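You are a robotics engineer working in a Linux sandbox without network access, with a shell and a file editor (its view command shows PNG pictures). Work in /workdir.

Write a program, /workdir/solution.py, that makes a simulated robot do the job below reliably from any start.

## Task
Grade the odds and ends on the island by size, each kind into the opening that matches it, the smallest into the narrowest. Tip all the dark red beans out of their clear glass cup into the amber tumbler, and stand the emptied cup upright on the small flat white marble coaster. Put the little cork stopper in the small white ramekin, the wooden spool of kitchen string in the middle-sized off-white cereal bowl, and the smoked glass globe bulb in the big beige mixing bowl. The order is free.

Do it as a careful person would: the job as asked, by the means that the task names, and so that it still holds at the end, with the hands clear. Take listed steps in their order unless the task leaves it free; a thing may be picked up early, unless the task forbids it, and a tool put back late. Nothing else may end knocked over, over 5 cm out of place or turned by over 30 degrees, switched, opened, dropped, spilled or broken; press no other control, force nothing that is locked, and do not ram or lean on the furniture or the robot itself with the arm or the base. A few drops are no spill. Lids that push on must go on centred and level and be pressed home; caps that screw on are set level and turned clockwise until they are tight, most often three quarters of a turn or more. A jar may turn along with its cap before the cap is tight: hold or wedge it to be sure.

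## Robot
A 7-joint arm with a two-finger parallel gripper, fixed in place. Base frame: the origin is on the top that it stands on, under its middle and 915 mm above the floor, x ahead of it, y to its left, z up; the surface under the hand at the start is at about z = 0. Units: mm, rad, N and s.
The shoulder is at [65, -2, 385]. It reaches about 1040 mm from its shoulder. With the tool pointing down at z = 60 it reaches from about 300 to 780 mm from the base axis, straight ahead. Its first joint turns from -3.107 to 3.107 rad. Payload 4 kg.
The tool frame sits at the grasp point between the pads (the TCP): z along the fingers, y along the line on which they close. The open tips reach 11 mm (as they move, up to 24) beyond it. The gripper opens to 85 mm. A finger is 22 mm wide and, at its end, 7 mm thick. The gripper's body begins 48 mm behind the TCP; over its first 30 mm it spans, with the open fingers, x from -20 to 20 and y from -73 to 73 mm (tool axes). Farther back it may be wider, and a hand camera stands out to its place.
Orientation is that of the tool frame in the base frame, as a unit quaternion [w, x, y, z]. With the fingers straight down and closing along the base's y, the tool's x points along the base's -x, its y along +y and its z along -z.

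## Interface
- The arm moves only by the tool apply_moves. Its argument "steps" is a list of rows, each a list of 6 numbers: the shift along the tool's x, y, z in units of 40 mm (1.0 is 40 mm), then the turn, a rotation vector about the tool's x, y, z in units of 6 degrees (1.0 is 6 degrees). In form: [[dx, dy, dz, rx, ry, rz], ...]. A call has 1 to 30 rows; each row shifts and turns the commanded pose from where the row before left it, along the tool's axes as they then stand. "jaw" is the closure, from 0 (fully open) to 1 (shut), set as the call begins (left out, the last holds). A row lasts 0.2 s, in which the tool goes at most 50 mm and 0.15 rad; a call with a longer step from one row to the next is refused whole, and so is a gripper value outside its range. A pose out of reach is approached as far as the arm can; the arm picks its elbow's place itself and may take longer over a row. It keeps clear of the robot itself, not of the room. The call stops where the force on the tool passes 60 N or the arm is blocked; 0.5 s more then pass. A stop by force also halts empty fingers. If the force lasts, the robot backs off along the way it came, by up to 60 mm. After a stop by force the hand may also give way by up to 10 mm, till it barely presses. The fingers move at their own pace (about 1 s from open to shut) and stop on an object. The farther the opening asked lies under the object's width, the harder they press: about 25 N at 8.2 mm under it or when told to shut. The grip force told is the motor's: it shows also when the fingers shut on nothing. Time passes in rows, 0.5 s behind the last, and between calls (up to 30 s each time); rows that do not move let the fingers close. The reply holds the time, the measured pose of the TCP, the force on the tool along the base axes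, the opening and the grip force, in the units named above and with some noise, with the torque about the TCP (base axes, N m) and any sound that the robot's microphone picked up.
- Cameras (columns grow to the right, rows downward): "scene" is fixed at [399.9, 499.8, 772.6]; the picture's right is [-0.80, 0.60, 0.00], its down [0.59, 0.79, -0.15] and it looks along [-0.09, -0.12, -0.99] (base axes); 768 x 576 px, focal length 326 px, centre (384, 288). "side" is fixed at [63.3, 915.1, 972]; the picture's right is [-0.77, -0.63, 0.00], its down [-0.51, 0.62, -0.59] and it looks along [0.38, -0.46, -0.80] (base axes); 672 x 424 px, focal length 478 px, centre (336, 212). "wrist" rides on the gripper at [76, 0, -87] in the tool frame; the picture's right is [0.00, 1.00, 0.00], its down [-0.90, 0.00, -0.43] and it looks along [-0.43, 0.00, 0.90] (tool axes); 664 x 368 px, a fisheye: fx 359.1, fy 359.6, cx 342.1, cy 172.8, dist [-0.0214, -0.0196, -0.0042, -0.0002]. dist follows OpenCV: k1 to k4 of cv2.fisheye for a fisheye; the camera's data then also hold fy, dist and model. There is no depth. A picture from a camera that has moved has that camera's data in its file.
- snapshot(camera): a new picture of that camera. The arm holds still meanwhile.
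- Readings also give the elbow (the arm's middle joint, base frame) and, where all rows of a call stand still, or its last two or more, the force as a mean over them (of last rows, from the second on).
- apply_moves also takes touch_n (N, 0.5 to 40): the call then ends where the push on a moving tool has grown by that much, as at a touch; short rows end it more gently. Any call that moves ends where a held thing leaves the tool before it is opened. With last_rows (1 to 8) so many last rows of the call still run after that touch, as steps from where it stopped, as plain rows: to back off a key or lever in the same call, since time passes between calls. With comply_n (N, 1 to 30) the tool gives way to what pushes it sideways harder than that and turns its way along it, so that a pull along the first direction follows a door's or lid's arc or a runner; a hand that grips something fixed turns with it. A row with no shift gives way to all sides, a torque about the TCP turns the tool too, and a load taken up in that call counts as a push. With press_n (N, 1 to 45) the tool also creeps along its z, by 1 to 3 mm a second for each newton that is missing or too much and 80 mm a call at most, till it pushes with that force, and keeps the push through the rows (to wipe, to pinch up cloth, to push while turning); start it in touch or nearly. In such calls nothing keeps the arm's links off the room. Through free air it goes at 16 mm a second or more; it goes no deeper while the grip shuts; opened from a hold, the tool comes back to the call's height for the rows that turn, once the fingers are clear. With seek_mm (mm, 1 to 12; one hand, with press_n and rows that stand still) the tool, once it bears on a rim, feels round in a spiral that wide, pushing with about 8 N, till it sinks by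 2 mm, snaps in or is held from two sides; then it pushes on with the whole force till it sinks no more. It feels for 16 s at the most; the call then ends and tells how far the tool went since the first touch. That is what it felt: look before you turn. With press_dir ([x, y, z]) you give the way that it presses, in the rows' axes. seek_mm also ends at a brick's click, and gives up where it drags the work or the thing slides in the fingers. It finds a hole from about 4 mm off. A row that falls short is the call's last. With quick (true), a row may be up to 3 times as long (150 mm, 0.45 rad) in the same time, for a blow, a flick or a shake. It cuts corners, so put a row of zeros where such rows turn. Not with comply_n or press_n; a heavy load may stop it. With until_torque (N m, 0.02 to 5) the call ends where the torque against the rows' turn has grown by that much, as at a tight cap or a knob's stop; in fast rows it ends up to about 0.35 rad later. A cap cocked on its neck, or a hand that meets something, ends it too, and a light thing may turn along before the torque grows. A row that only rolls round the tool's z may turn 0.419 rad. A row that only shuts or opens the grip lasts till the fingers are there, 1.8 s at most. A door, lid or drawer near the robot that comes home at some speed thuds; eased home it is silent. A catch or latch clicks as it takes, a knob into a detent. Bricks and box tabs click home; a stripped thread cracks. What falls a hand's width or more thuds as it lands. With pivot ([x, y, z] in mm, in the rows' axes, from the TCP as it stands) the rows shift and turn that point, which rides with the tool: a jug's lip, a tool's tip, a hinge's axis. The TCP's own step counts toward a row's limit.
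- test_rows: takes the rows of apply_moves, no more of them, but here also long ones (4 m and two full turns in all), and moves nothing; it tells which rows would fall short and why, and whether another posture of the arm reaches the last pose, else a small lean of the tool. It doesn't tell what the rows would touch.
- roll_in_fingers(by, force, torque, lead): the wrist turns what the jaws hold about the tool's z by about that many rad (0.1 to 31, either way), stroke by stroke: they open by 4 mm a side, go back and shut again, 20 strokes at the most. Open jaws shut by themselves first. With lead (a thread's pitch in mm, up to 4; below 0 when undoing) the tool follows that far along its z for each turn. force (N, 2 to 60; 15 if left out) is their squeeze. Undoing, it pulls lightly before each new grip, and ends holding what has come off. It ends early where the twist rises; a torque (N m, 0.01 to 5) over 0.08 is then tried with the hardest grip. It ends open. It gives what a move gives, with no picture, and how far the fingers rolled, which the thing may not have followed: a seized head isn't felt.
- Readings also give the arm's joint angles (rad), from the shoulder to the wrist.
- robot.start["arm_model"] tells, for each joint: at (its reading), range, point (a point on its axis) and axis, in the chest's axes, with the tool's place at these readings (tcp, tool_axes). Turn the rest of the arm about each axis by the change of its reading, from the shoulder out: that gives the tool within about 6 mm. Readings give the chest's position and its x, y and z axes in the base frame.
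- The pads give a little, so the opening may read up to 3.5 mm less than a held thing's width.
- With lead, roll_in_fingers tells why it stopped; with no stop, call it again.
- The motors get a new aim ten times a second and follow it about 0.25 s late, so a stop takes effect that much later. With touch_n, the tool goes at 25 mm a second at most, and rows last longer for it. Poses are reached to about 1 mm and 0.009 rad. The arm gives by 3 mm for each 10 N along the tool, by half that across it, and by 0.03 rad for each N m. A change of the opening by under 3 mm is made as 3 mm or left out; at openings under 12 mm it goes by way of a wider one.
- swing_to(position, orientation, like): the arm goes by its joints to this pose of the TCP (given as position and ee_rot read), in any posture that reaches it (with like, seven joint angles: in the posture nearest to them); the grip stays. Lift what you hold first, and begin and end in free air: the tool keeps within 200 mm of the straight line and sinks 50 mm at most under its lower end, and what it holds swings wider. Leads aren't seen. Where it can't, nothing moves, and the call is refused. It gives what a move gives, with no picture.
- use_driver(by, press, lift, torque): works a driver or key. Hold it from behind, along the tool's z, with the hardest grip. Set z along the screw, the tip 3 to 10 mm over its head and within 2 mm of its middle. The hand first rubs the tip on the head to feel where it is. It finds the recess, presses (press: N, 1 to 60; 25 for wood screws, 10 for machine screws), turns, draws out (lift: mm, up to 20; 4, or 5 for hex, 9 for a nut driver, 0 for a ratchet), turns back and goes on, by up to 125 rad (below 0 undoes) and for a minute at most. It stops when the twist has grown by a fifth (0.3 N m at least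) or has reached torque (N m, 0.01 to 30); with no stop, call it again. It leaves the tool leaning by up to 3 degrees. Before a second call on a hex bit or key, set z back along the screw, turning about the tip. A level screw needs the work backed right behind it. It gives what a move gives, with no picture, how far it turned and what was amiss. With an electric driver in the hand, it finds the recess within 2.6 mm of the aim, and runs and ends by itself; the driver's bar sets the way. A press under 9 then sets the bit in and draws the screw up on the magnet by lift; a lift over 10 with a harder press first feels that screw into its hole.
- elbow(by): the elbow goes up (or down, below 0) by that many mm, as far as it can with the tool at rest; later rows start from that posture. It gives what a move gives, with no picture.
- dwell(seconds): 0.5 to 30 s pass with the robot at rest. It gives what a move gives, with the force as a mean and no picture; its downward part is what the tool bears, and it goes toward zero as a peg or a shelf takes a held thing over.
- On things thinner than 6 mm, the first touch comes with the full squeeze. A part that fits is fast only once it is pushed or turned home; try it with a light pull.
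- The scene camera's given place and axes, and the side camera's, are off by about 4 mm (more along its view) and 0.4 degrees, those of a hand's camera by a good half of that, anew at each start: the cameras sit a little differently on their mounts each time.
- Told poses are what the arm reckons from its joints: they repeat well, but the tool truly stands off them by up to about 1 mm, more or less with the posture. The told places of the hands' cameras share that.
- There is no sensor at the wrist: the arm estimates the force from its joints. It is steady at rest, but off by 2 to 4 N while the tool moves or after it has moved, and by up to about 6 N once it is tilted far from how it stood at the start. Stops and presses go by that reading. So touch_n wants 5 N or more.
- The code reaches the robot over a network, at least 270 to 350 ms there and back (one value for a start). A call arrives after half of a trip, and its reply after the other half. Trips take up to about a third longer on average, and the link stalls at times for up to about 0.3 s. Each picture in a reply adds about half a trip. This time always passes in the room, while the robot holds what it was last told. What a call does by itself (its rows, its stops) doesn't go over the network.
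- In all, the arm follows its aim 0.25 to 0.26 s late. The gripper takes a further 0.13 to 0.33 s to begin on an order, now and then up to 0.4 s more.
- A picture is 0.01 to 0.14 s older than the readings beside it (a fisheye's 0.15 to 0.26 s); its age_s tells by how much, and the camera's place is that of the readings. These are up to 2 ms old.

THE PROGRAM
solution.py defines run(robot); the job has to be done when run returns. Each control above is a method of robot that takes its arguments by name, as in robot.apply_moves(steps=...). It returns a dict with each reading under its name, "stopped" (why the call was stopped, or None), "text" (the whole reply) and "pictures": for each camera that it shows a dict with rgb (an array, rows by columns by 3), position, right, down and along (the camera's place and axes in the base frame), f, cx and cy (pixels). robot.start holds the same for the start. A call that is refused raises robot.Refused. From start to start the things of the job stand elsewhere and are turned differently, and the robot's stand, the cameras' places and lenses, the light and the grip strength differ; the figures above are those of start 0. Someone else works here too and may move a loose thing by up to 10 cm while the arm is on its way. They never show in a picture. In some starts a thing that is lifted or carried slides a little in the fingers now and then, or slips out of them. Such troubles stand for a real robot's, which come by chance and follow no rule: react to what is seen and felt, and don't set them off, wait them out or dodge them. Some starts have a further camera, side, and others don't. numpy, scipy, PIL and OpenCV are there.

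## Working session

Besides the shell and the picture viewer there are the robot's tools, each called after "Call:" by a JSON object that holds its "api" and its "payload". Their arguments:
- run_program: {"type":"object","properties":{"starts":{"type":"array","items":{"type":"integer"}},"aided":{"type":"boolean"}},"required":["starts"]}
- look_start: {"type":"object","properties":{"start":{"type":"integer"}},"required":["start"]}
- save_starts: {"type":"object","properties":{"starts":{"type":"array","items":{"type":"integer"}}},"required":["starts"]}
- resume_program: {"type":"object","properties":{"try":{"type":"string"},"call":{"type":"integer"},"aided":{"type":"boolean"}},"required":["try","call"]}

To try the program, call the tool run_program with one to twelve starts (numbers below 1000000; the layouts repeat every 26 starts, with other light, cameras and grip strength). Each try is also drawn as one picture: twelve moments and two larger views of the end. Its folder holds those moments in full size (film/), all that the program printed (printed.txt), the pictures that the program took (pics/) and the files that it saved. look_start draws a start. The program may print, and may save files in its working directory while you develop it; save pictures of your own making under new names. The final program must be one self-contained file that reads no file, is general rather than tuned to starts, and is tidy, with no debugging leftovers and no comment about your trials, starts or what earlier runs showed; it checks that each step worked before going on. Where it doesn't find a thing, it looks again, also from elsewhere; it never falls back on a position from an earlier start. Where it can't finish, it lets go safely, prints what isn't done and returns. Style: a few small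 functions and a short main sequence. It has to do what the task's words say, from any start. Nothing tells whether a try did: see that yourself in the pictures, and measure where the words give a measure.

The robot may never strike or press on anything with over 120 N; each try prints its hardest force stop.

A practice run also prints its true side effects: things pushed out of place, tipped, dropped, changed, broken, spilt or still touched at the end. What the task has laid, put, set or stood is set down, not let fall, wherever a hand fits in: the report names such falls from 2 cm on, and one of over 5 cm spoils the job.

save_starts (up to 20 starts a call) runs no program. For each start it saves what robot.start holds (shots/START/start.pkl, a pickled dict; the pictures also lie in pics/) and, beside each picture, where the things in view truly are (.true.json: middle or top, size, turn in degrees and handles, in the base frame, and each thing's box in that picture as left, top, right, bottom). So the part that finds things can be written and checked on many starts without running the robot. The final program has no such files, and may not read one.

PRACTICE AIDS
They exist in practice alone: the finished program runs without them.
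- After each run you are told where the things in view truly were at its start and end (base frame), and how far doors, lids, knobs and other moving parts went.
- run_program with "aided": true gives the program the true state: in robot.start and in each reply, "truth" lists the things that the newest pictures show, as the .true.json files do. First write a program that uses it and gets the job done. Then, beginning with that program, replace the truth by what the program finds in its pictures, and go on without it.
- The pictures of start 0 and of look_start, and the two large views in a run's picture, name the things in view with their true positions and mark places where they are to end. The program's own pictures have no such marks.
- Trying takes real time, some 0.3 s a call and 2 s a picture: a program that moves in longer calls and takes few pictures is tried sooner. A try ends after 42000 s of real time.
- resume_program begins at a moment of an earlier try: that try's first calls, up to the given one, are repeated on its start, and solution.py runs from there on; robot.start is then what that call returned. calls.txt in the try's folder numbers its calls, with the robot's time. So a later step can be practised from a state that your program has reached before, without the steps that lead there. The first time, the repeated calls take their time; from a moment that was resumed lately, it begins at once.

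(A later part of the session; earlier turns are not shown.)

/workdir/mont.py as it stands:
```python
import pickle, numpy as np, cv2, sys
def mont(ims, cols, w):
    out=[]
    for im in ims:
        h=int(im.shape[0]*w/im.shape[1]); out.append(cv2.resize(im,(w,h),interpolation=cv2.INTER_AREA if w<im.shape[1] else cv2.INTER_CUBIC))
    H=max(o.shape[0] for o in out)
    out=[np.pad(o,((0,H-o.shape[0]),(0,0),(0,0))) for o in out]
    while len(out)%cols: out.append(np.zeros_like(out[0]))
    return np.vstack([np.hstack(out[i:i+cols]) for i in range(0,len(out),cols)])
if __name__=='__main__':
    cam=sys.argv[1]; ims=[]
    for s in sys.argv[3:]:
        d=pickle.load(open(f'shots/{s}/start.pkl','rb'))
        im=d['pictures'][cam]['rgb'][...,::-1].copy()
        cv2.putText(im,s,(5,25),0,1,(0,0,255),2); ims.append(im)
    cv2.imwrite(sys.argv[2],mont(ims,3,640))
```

Call:
{"api": "resume_program", "payload": {"try": "042_start856544", "call": 110}}

```text
start 856544: the program ran to its end; ended at 342 s after 52 calls; force stops 0; side effects: none; picture: runs/045_start856544/film.png
truly, at the start (base frame, mm): bean cup middle [564.0, 460.0, 50.0], turned 105.0 degrees; amber tumbler middle [653.0, 524.0, 50.0], turned 32.0 degrees; marble coaster middle [736.0, 665.0, 4.0], turned 172.0 degrees; cork stopper middle [692.0, 386.0, 17.0], turned 163.0 degrees; ramekin middle [642.0, 239.0, 20.0], turned -39.0 degrees; kitchen string spool middle [521.0, 313.0, 30.0], turned 18.0 degrees; cereal bowl middle [483.0, 61.0, 30.0], turned 140.0 degrees; smoked globe bulb middle [262.0, 648.0, 44.0], turned -32.0 degrees; mixing bowl middle [326.0, 229.0, 45.0], turned -117.0 degrees
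truly, at the end (base frame, mm): bean cup middle [564.0, 460.0, 50.0], turned 105.0 degrees; amber tumbler middle [653.0, 524.0, 50.0], turned 32.0 degrees; marble coaster middle [736.0, 665.0, 4.0], turned 172.0 degrees; cork stopper middle [692.0, 386.0, 17.0], turned 163.0 degrees; ramekin middle [642.0, 239.0, 20.0], turned -39.0 degrees; kitchen string spool middle [521.0, 313.0, 30.0], turned 18.0 degrees; cereal bowl middle [483.0, 61.0, 30.0], turned 140.0 degrees; smoked globe bulb middle [334.0, 226.0, 71.0], turned 115.0 degrees; mixing bowl middle [326.0, 229.0, 45.0], turned -117.0 degrees; slotted wooden block middle [70.0, 352.0, 85.0], turned -42.0 degrees; side plate middle [216.0, -133.0, 9.0], turned -42.0 degrees
jaws 85 84.8 [507.  52. 370.]
jaws 0 68.0 [320. 589.  99.]
hold 68.0 21.5
hold 63.7 21.3
hold 63.7 21.1
jaws 85 85.1 [326. 231. 111.]
['spool', 'cork', 'bean cup'] set() [(np.float64(325.4748371957516), np.float64(229.98847485803907), 0, 109.5, 138)]
```

```bash
cd /workdir && cp core.py solution.py
```

```text
(no output)
```

Call:
{"api": "run_program", "payload": {"starts": [623079,734442,845808,956170,167532,278899,380257,491626,502988,613349,724713,835074]}}

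```text
start 623079: the program ran to its end; ended at 355 s after 158 calls; force stops 0; side effects: none; picture: runs/046_start623079/film.png
truly, at the start (base frame, mm): bean cup middle [704.0, 454.0, 50.0], turned -148.0 degrees; amber tumbler middle [625.0, 324.0, 50.0], turned 53.0 degrees; marble coaster middle [748.0, 257.0, 4.0], turned -162.0 degrees; cork stopper middle [579.0, 422.0, 17.0], turned 59.0 degrees; ramekin middle [489.0, 173.0, 20.0], turned 43.0 degrees; kitchen string spool middle [366.0, 474.0, 30.0], turned 111.0 degrees; cereal bowl middle [462.0, -9.0, 30.0], turned -112.0 degrees; smoked globe bulb middle [276.0, 619.0, 44.0], turned -31.0 degrees; mixing bowl middle [323.0, 275.0, 45.0], turned -41.0 degrees
truly, at the end (base frame, mm): bean cup middle [750.0, 257.0, 58.0], turned -43.0 degrees; amber tumbler middle [625.0, 324.0, 50.0], turned 53.0 degrees; marble coaster middle [748.0, 257.0, 4.0], turned -162.0 degrees; cork stopper middle [490.0, 173.0, 24.0], turned 102.0 degrees; ramekin middle [489.0, 173.0, 20.0], turned 43.0 degrees; kitchen string spool middle [461.0, -9.0, 37.0], turned 53.0 degrees; cereal bowl middle [462.0, -9.0, 30.0], turned -112.0 degrees; smoked globe bulb middle [340.0, 272.0, 51.0], turned 49.0 degrees; mixing bowl middle [323.0, 275.0, 45.0], turned -41.0 degrees
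truly, parts that move: baking cabinet right drawer slides from 0 (shut) to 460 (open) mm: 0 at the start, 0 to 0 on the way, 0 at the end

start 734442: the program ran to its end; ended at 342 s after 159 calls; force stops 0; side effects: none; picture: runs/046_start734442/film.png
truly, at the start (base frame, mm): bean cup middle [654.0, 470.0, 50.0], turned -77.0 degrees; amber tumbler middle [758.0, 384.0, 50.0], turned 140.0 degrees; marble coaster middle [825.0, 491.0, 4.0], turned 48.0 degrees; cork stopper middle [370.0, 491.0, 17.0], turned 84.0 degrees; ramekin middle [649.0, 135.0, 20.0], turned -54.0 degrees; kitchen string spool middle [558.0, 619.0, 30.0], turned 76.0 degrees; cereal bowl middle [496.0, 49.0, 30.0], turned 164.0 degrees; smoked globe bulb middle [322.0, 616.0, 44.0], turned -39.0 degrees; mixing bowl middle [341.0, 247.0, 45.0], turned 37.0 degrees; slotted wooden block middle [96.0, 346.0, 85.0], turned -49.0 degrees
truly, at the end (base frame, mm): bean cup middle [824.0, 490.0, 58.0], turned -93.0 degrees; amber tumbler middle [758.0, 384.0, 50.0], turned 140.0 degrees; marble coaster middle [825.0, 491.0, 4.0], turned 48.0 degrees; cork stopper middle [649.0, 134.0, 24.0], turned 39.0 degrees; ramekin middle [649.0, 135.0, 20.0], turned -54.0 degrees; kitchen string spool middle [497.0, 51.0, 37.0], turned 80.0 degrees; cereal bowl middle [496.0, 49.0, 30.0], turned 164.0 degrees; smoked globe bulb middle [354.0, 243.0, 51.0], turned 43.0 degrees; mixing bowl middle [341.0, 247.0, 45.0], turned 37.0 degrees

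start 845808: the program ran to its end; ended at 422 s after 202 calls; force stops 0; side effects: none; picture: runs/046_start845808/film.png
truly, at the start (base frame, mm): bean cup middle [648.0, 478.0, 50.0], turned -51.0 degrees; amber tumbler middle [823.0, 192.0, 50.0], turned 96.0 degrees; marble coaster middle [724.0, 102.0, 4.0], turned -47.0 degrees; cork stopper middle [399.0, 378.0, 17.0], turned 10.0 degrees; ramekin middle [589.0, 199.0, 20.0], turned -74.0 degrees; kitchen string spool middle [508.0, 294.0, 30.0], turned -103.0 degrees; cereal bowl middle [501.0, 27.0, 30.0], turned 13.0 degrees; smoked globe bulb middle [360.0, 567.0, 44.0], turned -42.0 degrees; mixing bowl middle [343.0, 220.0, 45.0], turned -52.0 degrees
truly, at the end (base frame, mm): bean cup middle [724.0, 102.0, 58.0], turned -10.0 degrees; amber tumbler middle [823.0, 192.0, 50.0], turned 96.0 degrees; marble coaster middle [724.0, 102.0, 4.0], turned -47.0 degrees; cork stopper middle [584.0, 198.0, 18.0], turned -11.0 degrees; ramekin middle [588.0, 199.0, 20.0], turned -74.0 degrees; kitchen string spool middle [501.0, 26.0, 37.0], turned -111.0 degrees; cereal bowl middle [501.0, 27.0, 30.0], turned 13.0 degrees; smoked globe bulb middle [360.0, 223.0, 51.0], turned 38.0 degrees; mixing bowl middle [343.0, 220.0, 45.0], turned -52.0 degrees
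cork: the fingers did not close on the cork

start 956170: the program ran to its end; ended at 347 s after 158 calls; force stops 0; side effects: none; picture: runs/046_start956170/film.png
truly, at the start (base frame, mm): bean cup middle [654.0, 470.0, 50.0], turned -77.0 degrees; amber tumbler middle [758.0, 384.0, 50.0], turned 140.0 degrees; marble coaster middle [825.0, 491.0, 4.0], turned 48.0 degrees; cork stopper middle [370.0, 491.0, 17.0], turned 84.0 degrees; ramekin middle [649.0, 135.0, 20.0], turned -54.0 degrees; kitchen string spool middle [558.0, 619.0, 30.0], turned 76.0 degrees; cereal bowl middle [496.0, 49.0, 30.0], turned 164.0 degrees; smoked globe bulb middle [322.0, 616.0, 44.0], turned -39.0 degrees; mixing bowl middle [341.0, 247.0, 45.0], turned 37.0 degrees; slotted wooden block middle [96.0, 346.0, 85.0], turned -49.0 degrees
truly, at the end (base frame, mm): bean cup middle [826.0, 492.0, 58.0], turned -90.0 degrees; amber tumbler middle [758.0, 384.0, 50.0], turned 140.0 degrees; marble coaster middle [825.0, 491.0, 4.0], turned 48.0 degrees; cork stopper middle [649.0, 133.0, 24.0], turned 39.0 degrees; ramekin middle [649.0, 135.0, 20.0], turned -54.0 degrees; kitchen string spool middle [496.0, 51.0, 37.0], turned -21.0 degrees; cereal bowl middle [496.0, 49.0, 30.0], turned 164.0 degrees; smoked globe bulb middle [359.0, 252.0, 51.0], turned 46.0 degrees; mixing bowl middle [341.0, 247.0, 45.0], turned 37.0 degrees

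start 167532: the program ran to its end; ended at 505 s after 234 calls; force stops 0; side effects: none; picture: runs/046_start167532/film.png
truly, at the start (base frame, mm): bean cup middle [728.0, 18.0, 50.0], turned -18.0 degrees; amber tumbler middle [435.0, -289.0, 50.0], turned 13.0 degrees; marble coaster middle [868.0, -384.0, 4.0], turned 113.0 degrees; cork stopper middle [501.0, -230.0, 17.0], turned -92.0 degrees; ramekin middle [533.0, -416.0, 20.0], turned -107.0 degrees; kitchen string spool middle [434.0, 66.0, 30.0], turned 94.0 degrees; cereal bowl middle [313.0, -397.0, 30.0], turned 85.0 degrees; smoked globe bulb middle [560.0, 157.0, 44.0], turned -79.0 degrees; mixing bowl middle [339.0, -111.0, 45.0], turned -89.0 degrees
truly, at the end (base frame, mm): bean cup middle [869.0, -387.0, 58.0], turned -75.0 degrees; amber tumbler middle [435.0, -289.0, 50.0], turned 13.0 degrees; marble coaster middle [868.0, -384.0, 4.0], turned 113.0 degrees; cork stopper middle [533.0, -416.0, 24.0], turned -46.0 degrees; ramekin middle [533.0, -416.0, 20.0], turned -107.0 degrees; kitchen string spool middle [312.0, -397.0, 37.0], turned -30.0 degrees; cereal bowl middle [313.0, -397.0, 30.0], turned 85.0 degrees; smoked globe bulb middle [330.0, -106.0, 51.0], turned -153.0 degrees; mixing bowl middle [339.0, -111.0, 45.0], turned -89.0 degrees
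truly, parts that move: baking cabinet right drawer slides from 0 (shut) to 460 (open) mm: 0 at the start, 0 to 0 on the way, 0 at the end
spool: the spool is not where it was
bean cup: there is no clear way

start 278899: the program ran to its end; ended at 417 s after 201 calls; force stops 0; side effects: none; picture: runs/046_start278899/film.png
truly, at the start (base frame, mm): bean cup middle [501.0, 388.0, 50.0], turned 110.0 degrees; amber tumbler middle [823.0, 320.0, 50.0], turned 58.0 degrees; marble coaster middle [662.0, 464.0, 4.0], turned -44.0 degrees; cork stopper middle [501.0, 245.0, 17.0], turned -40.0 degrees; ramekin middle [623.0, 198.0, 20.0], turned 12.0 degrees; kitchen string spool middle [492.0, 650.0, 30.0], turned -18.0 degrees; cereal bowl middle [451.0, 135.0, 30.0], turned -39.0 degrees; smoked globe bulb middle [321.0, 651.0, 44.0], turned -37.0 degrees; mixing bowl middle [334.0, 304.0, 45.0], turned -47.0 degrees; slotted wooden block middle [106.0, 371.0, 85.0], turned -47.0 degrees
truly, at the end (base frame, mm): bean cup middle [662.0, 464.0, 58.0], turned 78.0 degrees; amber tumbler middle [823.0, 320.0, 50.0], turned 58.0 degrees; marble coaster middle [662.0, 464.0, 4.0], turned -44.0 degrees; cork stopper middle [624.0, 198.0, 24.0], turned -49.0 degrees; ramekin middle [623.0, 198.0, 20.0], turned 12.0 degrees; kitchen string spool middle [453.0, 135.0, 37.0], turned -48.0 degrees; cereal bowl middle [451.0, 135.0, 30.0], turned -39.0 degrees; smoked globe bulb middle [341.0, 298.0, 51.0], turned 6.0 degrees; mixing bowl middle [334.0, 304.0, 45.0], turned -47.0 degrees
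cork: the bean cup is not where it was

start 380257: the program ran to its end; ended at 2247 s after 853 calls; force stops 0; side effects: none; picture: runs/046_start380257/film.png
truly, at the start (base frame, mm): bean cup middle [885.0, -100.0, 50.0], turned -180.0 degrees; amber tumbler middle [582.0, -336.0, 50.0], turned 84.0 degrees; marble coaster middle [793.0, -265.0, 4.0], turned 106.0 degrees; cork stopper middle [653.0, -209.0, 17.0], turned -79.0 degrees; ramekin middle [556.0, -465.0, 20.0], turned 140.0 degrees; kitchen string spool middle [820.0, 59.0, 30.0], turned 5.0 degrees; cereal bowl middle [381.0, -427.0, 30.0], turned 161.0 degrees; smoked globe bulb middle [630.0, 133.0, 44.0], turned -76.0 degrees; mixing bowl middle [337.0, -190.0, 45.0], turned -92.0 degrees
truly, at the end (base frame, mm): bean cup middle [790.0, -264.0, 58.0], turned 168.0 degrees; amber tumbler middle [582.0, -336.0, 50.0], turned 84.0 degrees; marble coaster middle [793.0, -265.0, 4.0], turned 106.0 degrees; cork stopper middle [557.0, -465.0, 24.0], turned -103.0 degrees; ramekin middle [556.0, -465.0, 20.0], turned 140.0 degrees; kitchen string spool middle [375.0, -421.0, 37.0], turned -52.0 degrees; cereal bowl middle [381.0, -427.0, 30.0], turned 161.0 degrees; smoked globe bulb middle [325.0, -185.0, 51.0], turned -150.0 degrees; mixing bowl middle [337.0, -190.0, 45.0], turned -92.0 degrees; tea towel middle [119.0, -624.0, 3.0], its own corners [[34.0, -768.0, 1.0], [40.0, -769.0, 3.0], [39.0, -759.0, 4.0], [36.0, -757.0, 5.0]], 27% lying open; side plate middle [56.0, -398.0, 9.0], turned -86.0 degrees
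truly, parts that move: baking cabinet right drawer slides from 0 (shut) to 460 (open) mm: 0 at the start, 0 to 0 on the way, 0 at the end
spool: the spool is not in the cereal bowl
spool: the cereal bowl is not to be seen
spool: the cereal bowl is not to be seen
spool: the cereal bowl is not to be seen
spool: the cereal bowl is not to be seen
spool: the cereal bowl is not to be seen
spool: the cereal bowl is not to be seen
spool: the cereal bowl is not to be seen
spool: the cereal bowl is not to be seen
spool: the cereal bowl is not to be seen
not done: the spool is not in its place (cereal bowl)

start 491626: the program ran to its end; ended at 352 s after 161 calls; force stops 0; side effects: none; picture: runs/046_start491626/film.png
truly, at the start (base frame, mm): bean cup middle [674.0, 637.0, 50.0], turned -98.0 degrees; amber tumbler middle [865.0, 359.0, 50.0], turned 37.0 degrees; marble coaster middle [781.0, 536.0, 4.0], turned 53.0 degrees; cork stopper middle [646.0, 420.0, 17.0], turned -59.0 degrees; ramekin middle [567.0, 465.0, 20.0], turned 132.0 degrees; kitchen string spool middle [464.0, 729.0, 30.0], turned -40.0 degrees; cereal bowl middle [510.0, 64.0, 30.0], turned -14.0 degrees; smoked globe bulb middle [334.0, 668.0, 44.0], turned -36.0 degrees; mixing bowl middle [377.0, 292.0, 45.0], turned 44.0 degrees; slotted wooden block middle [126.0, 383.0, 85.0], turned -45.0 degrees
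truly, at the end (base frame, mm): bean cup middle [781.0, 535.0, 58.0], turned -83.0 degrees; amber tumbler middle [865.0, 359.0, 50.0], turned 37.0 degrees; marble coaster middle [781.0, 536.0, 4.0], turned 53.0 degrees; cork stopper middle [567.0, 465.0, 24.0], turned 18.0 degrees; ramekin middle [567.0, 465.0, 20.0], turned 132.0 degrees; kitchen string spool middle [511.0, 64.0, 37.0], turned -54.0 degrees; cereal bowl middle [510.0, 64.0, 30.0], turned -14.0 degrees; smoked globe bulb middle [386.0, 293.0, 51.0], turned 47.0 degrees; mixing bowl middle [377.0, 292.0, 45.0], turned 44.0 degrees
truly, parts that move: baking cabinet right drawer slides from 0 (shut) to 460 (open) mm: 0 at the start, 0 to 0 on the way, 0 at the end

start 502988: the program ran to its end; ended at 358 s after 160 calls; force stops 0; side effects: none; picture: runs/046_start502988/film.png
truly, at the start (base frame, mm): bean cup middle [674.0, 637.0, 50.0], turned -98.0 degrees; amber tumbler middle [865.0, 359.0, 50.0], turned 37.0 degrees; marble coaster middle [781.0, 536.0, 4.0], turned 53.0 degrees; cork stopper middle [646.0, 420.0, 17.0], turned -59.0 degrees; ramekin middle [567.0, 465.0, 20.0], turned 132.0 degrees; kitchen string spool middle [464.0, 729.0, 30.0], turned -40.0 degrees; cereal bowl middle [510.0, 64.0, 30.0], turned -14.0 degrees; smoked globe bulb middle [334.0, 668.0, 44.0], turned -36.0 degrees; mixing bowl middle [377.0, 292.0, 45.0], turned 44.0 degrees; slotted wooden block middle [126.0, 383.0, 85.0], turned -45.0 degrees
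truly, at the end (base frame, mm): bean cup middle [782.0, 534.0, 58.0], turned -83.0 degrees; amber tumbler middle [865.0, 359.0, 50.0], turned 37.0 degrees; marble coaster middle [781.0, 536.0, 4.0], turned 53.0 degrees; cork stopper middle [569.0, 467.0, 24.0], turned 16.0 degrees; ramekin middle [567.0, 466.0, 20.0], turned 132.0 degrees; kitchen string spool middle [511.0, 63.0, 37.0], turned -53.0 degrees; cereal bowl middle [510.0, 64.0, 30.0], turned -14.0 degrees; smoked globe bulb middle [385.0, 293.0, 51.0], turned 45.0 degrees; mixing bowl middle [377.0, 292.0, 45.0], turned 44.0 degrees
truly, parts that move: baking cabinet right drawer slides from 0 (shut) to 460 (open) mm: 0 at the start, 0 to 0 on the way, 0 at the end

start 613349: the program ran to its end; ended at 404 s after 196 calls; force stops 0; side effects: none; picture: runs/046_start613349/film.png
truly, at the start (base frame, mm): bean cup middle [424.0, 700.0, 50.0], turned 20.0 degrees; amber tumbler middle [727.0, 373.0, 50.0], turned -76.0 degrees; marble coaster middle [784.0, 622.0, 4.0], turned -141.0 degrees; cork stopper middle [526.0, 597.0, 17.0], turned 40.0 degrees; ramekin middle [566.0, 427.0, 20.0], turned 38.0 degrees; kitchen string spool middle [173.0, 482.0, 30.0], turned 180.0 degrees; cereal bowl middle [562.0, 190.0, 30.0], turned 44.0 degrees; smoked globe bulb middle [222.0, 689.0, 44.0], turned -30.0 degrees; mixing bowl middle [277.0, 346.0, 45.0], turned -40.0 degrees; slotted wooden block middle [43.0, 385.0, 85.0], turned -40.0 degrees
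truly, at the end (base frame, mm): bean cup middle [786.0, 621.0, 58.0], turned 18.0 degrees; amber tumbler middle [727.0, 373.0, 50.0], turned -76.0 degrees; marble coaster middle [784.0, 622.0, 4.0], turned -141.0 degrees; cork stopper middle [565.0, 426.0, 24.0], turned 17.0 degrees; ramekin middle [566.0, 427.0, 20.0], turned 38.0 degrees; kitchen string spool middle [562.0, 189.0, 37.0], turned 103.0 degrees; cereal bowl middle [562.0, 190.0, 30.0], turned 44.0 degrees; smoked globe bulb middle [285.0, 341.0, 51.0], turned 17.0 degrees; mixing bowl middle [277.0, 346.0, 45.0], turned -40.0 degrees
spool: the spool is not where it was

start 724713: the program ran to its end; ended at 349 s after 161 calls; force stops 0; side effects: none; picture: runs/046_start724713/film.png
truly, at the start (base frame, mm): bean cup middle [704.0, 455.0, 50.0], turned -148.0 degrees; amber tumbler middle [624.0, 324.0, 50.0], turned 53.0 degrees; marble coaster middle [748.0, 257.0, 4.0], turned -162.0 degrees; cork stopper middle [579.0, 422.0, 17.0], turned 59.0 degrees; ramekin middle [489.0, 173.0, 20.0], turned 43.0 degrees; kitchen string spool middle [366.0, 474.0, 30.0], turned 111.0 degrees; cereal bowl middle [462.0, -8.0, 30.0], turned -112.0 degrees; smoked globe bulb middle [276.0, 619.0, 44.0], turned -31.0 degrees; mixing bowl middle [323.0, 275.0, 45.0], turned -41.0 degrees; slotted wooden block middle [90.0, 319.0, 85.0], turned -41.0 degrees
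truly, at the end (base frame, mm): bean cup middle [748.0, 259.0, 58.0], turned -39.0 degrees; amber tumbler middle [624.0, 324.0, 50.0], turned 53.0 degrees; marble coaster middle [748.0, 257.0, 4.0], turned -162.0 degrees; cork stopper middle [489.0, 173.0, 24.0], turned 102.0 degrees; ramekin middle [489.0, 173.0, 20.0], turned 43.0 degrees; kitchen string spool middle [462.0, -10.0, 37.0], turned 53.0 degrees; cereal bowl middle [462.0, -8.0, 30.0], turned -112.0 degrees; smoked globe bulb middle [338.0, 270.0, 51.0], turned 48.0 degrees; mixing bowl middle [323.0, 275.0, 45.0], turned -41.0 degrees
truly, parts that move: baking cabinet right drawer slides from 0 (shut) to 460 (open) mm: 0 at the start, 0 to 0 on the way, 0 at the end

start 835074: the program ran to its end; ended at 486 s after 227 calls; force stops 0; side effects: none; picture: runs/046_start835074/film.png
truly, at the start (base frame, mm): bean cup middle [928.0, -113.0, 50.0], turned -176.0 degrees; amber tumbler middle [459.0, -487.0, 50.0], turned 73.0 degrees; marble coaster middle [717.0, -422.0, 4.0], turned -159.0 degrees; cork stopper middle [654.0, -287.0, 17.0], turned -103.0 degrees; ramekin middle [535.0, -362.0, 20.0], turned -160.0 degrees; kitchen string spool middle [759.0, 29.0, 30.0], turned -113.0 degrees; cereal bowl middle [284.0, -469.0, 30.0], turned 119.0 degrees; smoked globe bulb middle [589.0, 122.0, 44.0], turned -77.0 degrees; mixing bowl middle [288.0, -185.0, 45.0], turned 178.0 degrees
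truly, at the end (base frame, mm): bean cup middle [717.0, -420.0, 58.0], turned 108.0 degrees; amber tumbler middle [459.0, -487.0, 50.0], turned 73.0 degrees; marble coaster middle [717.0, -422.0, 4.0], turned -159.0 degrees; cork stopper middle [533.0, -362.0, 24.0], turned -115.0 degrees; ramekin middle [535.0, -362.0, 20.0], turned -160.0 degrees; kitchen string spool middle [284.0, -470.0, 37.0], turned -177.0 degrees; cereal bowl middle [284.0, -469.0, 30.0], turned 119.0 degrees; smoked globe bulb middle [278.0, -180.0, 51.0], turned -166.0 degrees; mixing bowl middle [288.0, -185.0, 45.0], turned 178.0 degrees
truly, parts that move: baking cabinet right drawer slides from 0 (shut) to 460 (open) mm: 0 at the start, 0 to 0 on the way, 0 at the end
spool: a move was cut short (stopped in row 9: the held thing left the tool; the commanded pose is now the measured one)
bean cup: the cup has slid too far in the fingers to be tipped
```

```bash
cd /workdir && cat ends.py && cat pv.py && python ends.py 046 && ls runs | tail -15
```

```text
import sys, glob, cv2, numpy as np
from mont import mont
batch=sys.argv[1]
ds=sorted(glob.glob(f'runs/{batch}_start*'))
W=[];S=[]
for d in ds:
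    im=cv2.imread(d+'/film.png')
    w=im[-400:,640:].copy(); s=im[-400:,:640].copy()
    for x in (w,s): cv2.putText(x,d.split('start')[1],(5,50),0,1,(0,0,255),2)
    W.append(w); S.append(s)
for k in range(0,len(W),6):
    cv2.imwrite(f'v/end_w{k//6}.png',mont(W[k:k+6],2,640))
L=[]
for d in ds:
    p=sorted(glob.glob(d+'/pics/*wrist.png'))[-1]
    im=cv2.imread(p); cv2.putText(im,d.split('start')[1],(5,50),0,1,(0,0,255),2); L.append(im)
cv2.imwrite('v/end_last.png',mont(L,3,560))
L=[]
for d in ds:
    p=sorted(glob.glob(d+'/film/11_*.png'))[-1]
    im=cv2.imread(p); h,w=im.shape[:2]
    im=im[int(h*.28):int(h*.86),int(w*.25):int(w*.80)].copy()
    cv2.putText(im,d.split('start')[1],(5,25),0,0.7,(0,0,255),2); L.append(im)
cv2.imwrite('v/end_scene.png',mont(L,4,480))
import json,glob
from core import *
np.set_printoptions(precision=1,suppress=True,linewidth=200)
def pic(p):
    j=json.load(open(p[:-4]+'.json')); j['rgb']=cv2.imread(p)[...,::-1].copy(); return j
def campose(j): return frame(j['position'],np.array([j['right'],j['down'],j['along']]).T)
MOUNT=frame((76,0,-87),np.array([[0,1,0],[-.903,0,-.43],[-.43,0,.903]]).T)
def tool(j): return campose(j)@np.linalg.inv(MOUNT)
def view(j,opening,load=()):
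    fingers=[(x,y,z,1.35*r+2) for x,y,z,r in hand_balls(opening) if z>-85]
    h=np.array([*fingers,*load]); h[:,:3]=carried(tool(j),h[:,:3]); return View(j,h)
043_start856544
044_start856544
045_start856544
046_start167532
046_start278899
046_start380257
046_start491626
046_start502988
046_start613349
046_start623079
046_start724713
046_start734442
046_start835074
046_start845808
046_start956170
```

```bash
cd /workdir && cat src/g_job.py
```

```text
# ---------------------------------------------------------------- the job

class Job:
    """The steps of the job, and what they have come to so far."""

    def __init__(self, robot):
        self.arm = Arm(robot)
        self.scene = Scene(self.arm)
        self.held, self.grip, self.origin, self.slid = None, None, None, 0
        self.left = list(PLACE_FOR)
        self.may_regrip, self.in_doubt = True, True

    def note_held(self, name):
        self.held, self.arm.laden = name, name == CUP and not self.scene.poured

    def held_pose(self):
        return self.arm.pose @ np.linalg.inv(self.grip)

    def load(self):
        return load_balls(self.held, self.grip)

    def balls(self):
        return np.r_[hand_balls(self.arm.opening), self.load()]

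    def carry(self, goal):
        self.arm.travel(goal, self.balls(), self.scene.obstacles())
        self.check_hold()

    def check_hold(self):
        if not JAWS[self.held].least < self.arm.opening < JAWS[self.held].most:
            raise Setback(f"the {self.held} is not in the fingers")

    def follow_rim(self, view, swivels=(0,)):
        """Note how the cup has moved in the fingers."""
        slip = cup_slip(view, self.held_pose(), swivels)
        self.grip, self.slid = np.linalg.inv(slip) @ self.grip, self.slid - slip[2, 3]

    def check_grip(self, view):
        self.follow_rim(view)
        if self.slid > MOST_SLIDE:
            raise Setback("the cup has slid too far in the fingers to be tipped")

    def find(self, name):
        """Look for what the next steps with a thing need, unless it is known."""
        scene, pouring = self.scene, name == CUP and not self.scene.poured
        if self.held:
            for target in scene.doubted & {PLACE_FOR[name], TUMBLER, CUP} - {name}:
                scene.look_round(target, self.balls(), self.load())
            return
        needed = {name, PLACE_FOR[name], *[TUMBLER] * pouring}
        if self.in_doubt or needed - scene.poses.keys():
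            sought = needed if scene.poured and name == CUP else KINDS.keys() - (PLACE_FOR.keys() - self.left)
            scene.survey([other for other in KINDS if other in sought], needed)
        for missing in needed - scene.poses.keys():
            raise Setback(f"the {missing} is not to be seen")
        if name == BULB:
            scene.look_round(BULB, hand_balls(85))

    def pick(self, name):
        arm, scene = self.arm, self.scene
        scene.watch_glasses(scene.fixed_views())
        grip, goal = plan_pick(arm, scene, name, name == CUP and not self.scene.poured, self.may_regrip)
        hold = np.linalg.inv(scene.poses[name]) @ goal
        arm.reach(backed(goal, 150), scene.obstacles())
        scene.look_ahead(name)
        arm.glide(backed(scene.poses[name] @ hold, 65), 30, jaw=closure(JAWS[name].wide))
        scene.look_ahead(name, slack=15 * (name == BULB))
        arm.glide(scene.poses[name] @ hold, 12, touch_n=12)
        arm.jaws(0)
        if not JAWS[name].least < arm.opening < JAWS[name].most:
            arm.jaws(JAWS[name].wide)
            raise Setback(f"the fingers did not close on the {name}")
        self.note_held(name)
        self.grip, self.origin, self.slid = grip, arm.pose @ np.linalg.inv(grip), 0
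        del scene.poses[name]
        arm.rise(arm.pose[2, 3] + 130, 10 if name == CUP else 20)
        self.check_hold()

    def carry_to_best(self, options):
        """Go to the start of the best path, and choose anew if the arm arrives in a posture that spoils it."""
        self.arm.lift_elbow()
        chosen = None
        for _ in range(3):
            choices, starts, scores = options(from_here=True)
            if chosen is not None and scores[chosen] > min(scores.max() - 4, 8):
                break
            chosen = scores.argmax()
            self.carry(starts[chosen])
        return choices[chosen]

    def pour(self):
        arm, scene = self.arm, self.scene
        self.check_grip(scene.look())
        way = self.carry_to_best(functools.partial(pour_options, arm, scene, self.grip))

        def path(tilts, jiggle=0.0):
            return pour_path(scene.place(TUMBLER), self.grip, way, tilts, jiggle)

        def take_aim():
            view = scene.look()
            self.check_grip(view)
            scene.confirm(TUMBLER, [view], slack=3)

        try:
            arm.glide(raised(path([54, 63, 72]), 50), 12, 0.05)
            take_aim()
            arm.glide(path([72]), 8, touch_n=8)
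            arm.glide(path(np.arange(73, 87)), 3)
            take_aim()
            arm.glide(path(np.r_[86.5:95:0.25, 95:114:0.1], jiggle=2.5), 8)
            arm.glide(path(np.arange(114, 126)), 3)
            arm.robot.dwell(seconds=1.5)
            self.check_hold()
            self.scene.poured = True
        finally:
            tilt = np.degrees(np.arccos(self.held_pose()[2, 2]))
            back = path(np.linspace(max(tilt, 45), 45, 7))
            arm.send([raised(pose, by) for pose, by in zip(back[1:], (5, 15, 30, 50, 50, 50))], 15, 0.08)
        arm.laden = False

    def set_down(self, goal):
        """Lower the held thing until it touches."""
        arm, name = self.arm, self.held
        for _ in range(3):
            height = arm.pose[2, 3]
            touched = arm.send(raised(goal, -28), 2, touch_n=5)
            if not touched or arm.pose[2, 3] < goal[2, 3] + 12 or height - arm.pose[2, 3] < 4:
                break
        self.check_hold()
        if not touched:
            raise Setback(f"the {name} found nothing to stand on")

    def let_go(self):
        self.arm.jaws(max(JAWS[self.held].release, self.arm.opening + 8))
        self.note_held(None)
        self.scene.unmoved.clear()
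        self.arm.send([backed(self.arm.pose, 50), backed(self.arm.pose, 120)], 20)

    def carry_over_place(self, name):
        """Bring the held thing over its place; the pose in which it is to rest, in the axes of that place."""
        options = functools.partial(rest_options, self.arm, self.scene, name, self.grip)
        _, starts, scores = options()
        if options(from_here=True)[2].max() < min(scores.max() - 6, 6):
            self.arm.untwist(starts[scores.argmax()])
        return np.linalg.inv(self.scene.poses[PLACE_FOR[name]]) @ self.carry_to_best(options)

    def put(self, name):
        arm, scene, target = self.arm, self.scene, PLACE_FOR[name]
        rest = self.carry_over_place(name)
        if name == BULB:  # it fills the hand's view
            scene.confirm(target, scene.fixed_views(), slack=15)
        else:
            scene.look_ahead(target, within=HAND_ROOM)
        if arm.send(raised(scene.poses[target] @ rest @ self.grip, 40), 20, touch_n=10):
            scene.doubted.add(target)
            raise Setback(f"the way down to the {target} was cut short")
        if name != BULB:
            view = scene.look_ahead(target, within=HAND_ROOM)
        if name == CUP:
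            self.follow_rim(view, swivels=range(-12, 5, 4))
            if self.scene.poured:
                self.check_empty(view)
        goal = scene.poses[target] @ rest @ self.grip
        arm.glide(raised(goal, 30), 10)
        self.set_down(goal)
        self.let_go()

    def check_empty(self, view):
        if coloured_area(view, self.held_pose() @ frame(6 * UP), 35, BEANS) > 10:
            self.scene.poured = False
            raise Setback("there are still beans in the cup")

    def check_placed(self, name):
        scene, target = self.scene, PLACE_FOR[name]
        view, kind, floor = scene.look(), KINDS[name], frame(scene.place(target) + FLOOR[target] * UP)
        if name == CUP:
            score, place = pinpoint([view.within(floor)], kind, 0 * UP, 35)
            if score < 0.2:
                raise Setback("the cup does not stand on the coaster")
            scene.poses[CUP] = floor @ frame(place)
            if np.linalg.norm(place) > 14:
                raise Setback("the cup stands over the coaster's edge")
        else:
            colour = FLANGE if name == SPOOL else kind.colour
            if coloured_area(view, raised(floor, kind.level), HOLLOW[target], colour) < 0.25 * kind.radius ** 2:
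                raise Setback(f"the {name} is not in the {target}")

    def draw_clear(self):
        """After a setback, take the hand up out of the way, and open it if it is empty."""
        arm = self.arm
        if self.held:
            arm.jaws(0)
            if arm.opening < JAWS[self.held].least:
                self.note_held(None)
        if not self.held and arm.pose[2, 3] < 150:
            arm.send(backed(arm.pose, 90), 20)
        with contextlib.suppress(Setback):
            arm.rise(230, 10)
        if not self.held:
            arm.jaws(85)

    def put_back(self):
        """Set the held thing down where it came from."""
        arm, goal = self.arm, self.origin @ self.grip
        with contextlib.suppress(Setback):
            self.carry(raised(goal, 120))
        with contextlib.suppress(Setback):
            self.set_down(raised(arm.pose, goal[2, 3] - arm.pose[2, 3]))
        self.scene.poses[self.held] = frame((*self.held_pose()[:2, 3], self.origin[2, 3]))
        self.let_go()

    def needs_regrip(self, options):
        return self.may_regrip and options[2].max() < ROOM_ENOUGH - 3

    def empty_cup(self):
        """Pour the beans out; take the cup anew if it has slid, or before or after where there is little room."""
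        if self.slid > MOST_SLIDE:
            self.put_back()
            self.pick(CUP)
        if self.needs_regrip(pour_options(self.arm, self.scene, self.grip)):
            self.put(CUP)
            self.may_regrip = False
            self.check_placed(CUP)
            self.pick(CUP)
        self.pour()
        if self.needs_regrip(rest_options(self.arm, self.scene, CUP, self.grip)):
            self.put_back()
            self.may_regrip = False
            self.pick(CUP)

    def take_to_place(self, name):
        """One try with a thing, from wherever the last one ended."""
        self.find(name)
        self.in_doubt = False
        if not self.held:
            if name != CUP and self.scene.support(self.scene.place(name)) == PLACE_FOR[name]:
                return
            self.pick(name)
        if name == CUP and not self.scene.poured:
            self.empty_cup()
        self.put(name)
        self.check_placed(name)

    def see_to(self, name):
        """Take one thing to its place, with a fresh look and a new try after each setback."""
        for _ in range(TRIES):
            try:
                self.take_to_place(name)
                self.scene.filled.add(PLACE_FOR[name])
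                self.left.remove(name)
                return
            except Setback as setback:
                print(f"{name}: {setback}")
                self.in_doubt = True
                self.draw_clear()
        if self.held:
            self.put_back()


def run(robot):
    job = Job(robot)
    for name in 2 * list(PLACE_FOR):
        if name in job.left:
            job.see_to(name)
    job.draw_clear()
    if not job.scene.poured:
        print(f"not done: the beans are not all in the {TUMBLER}")
    for name in job.left:
        print(f"not done: the {name} is not in its place ({PLACE_FOR[name]})")
```

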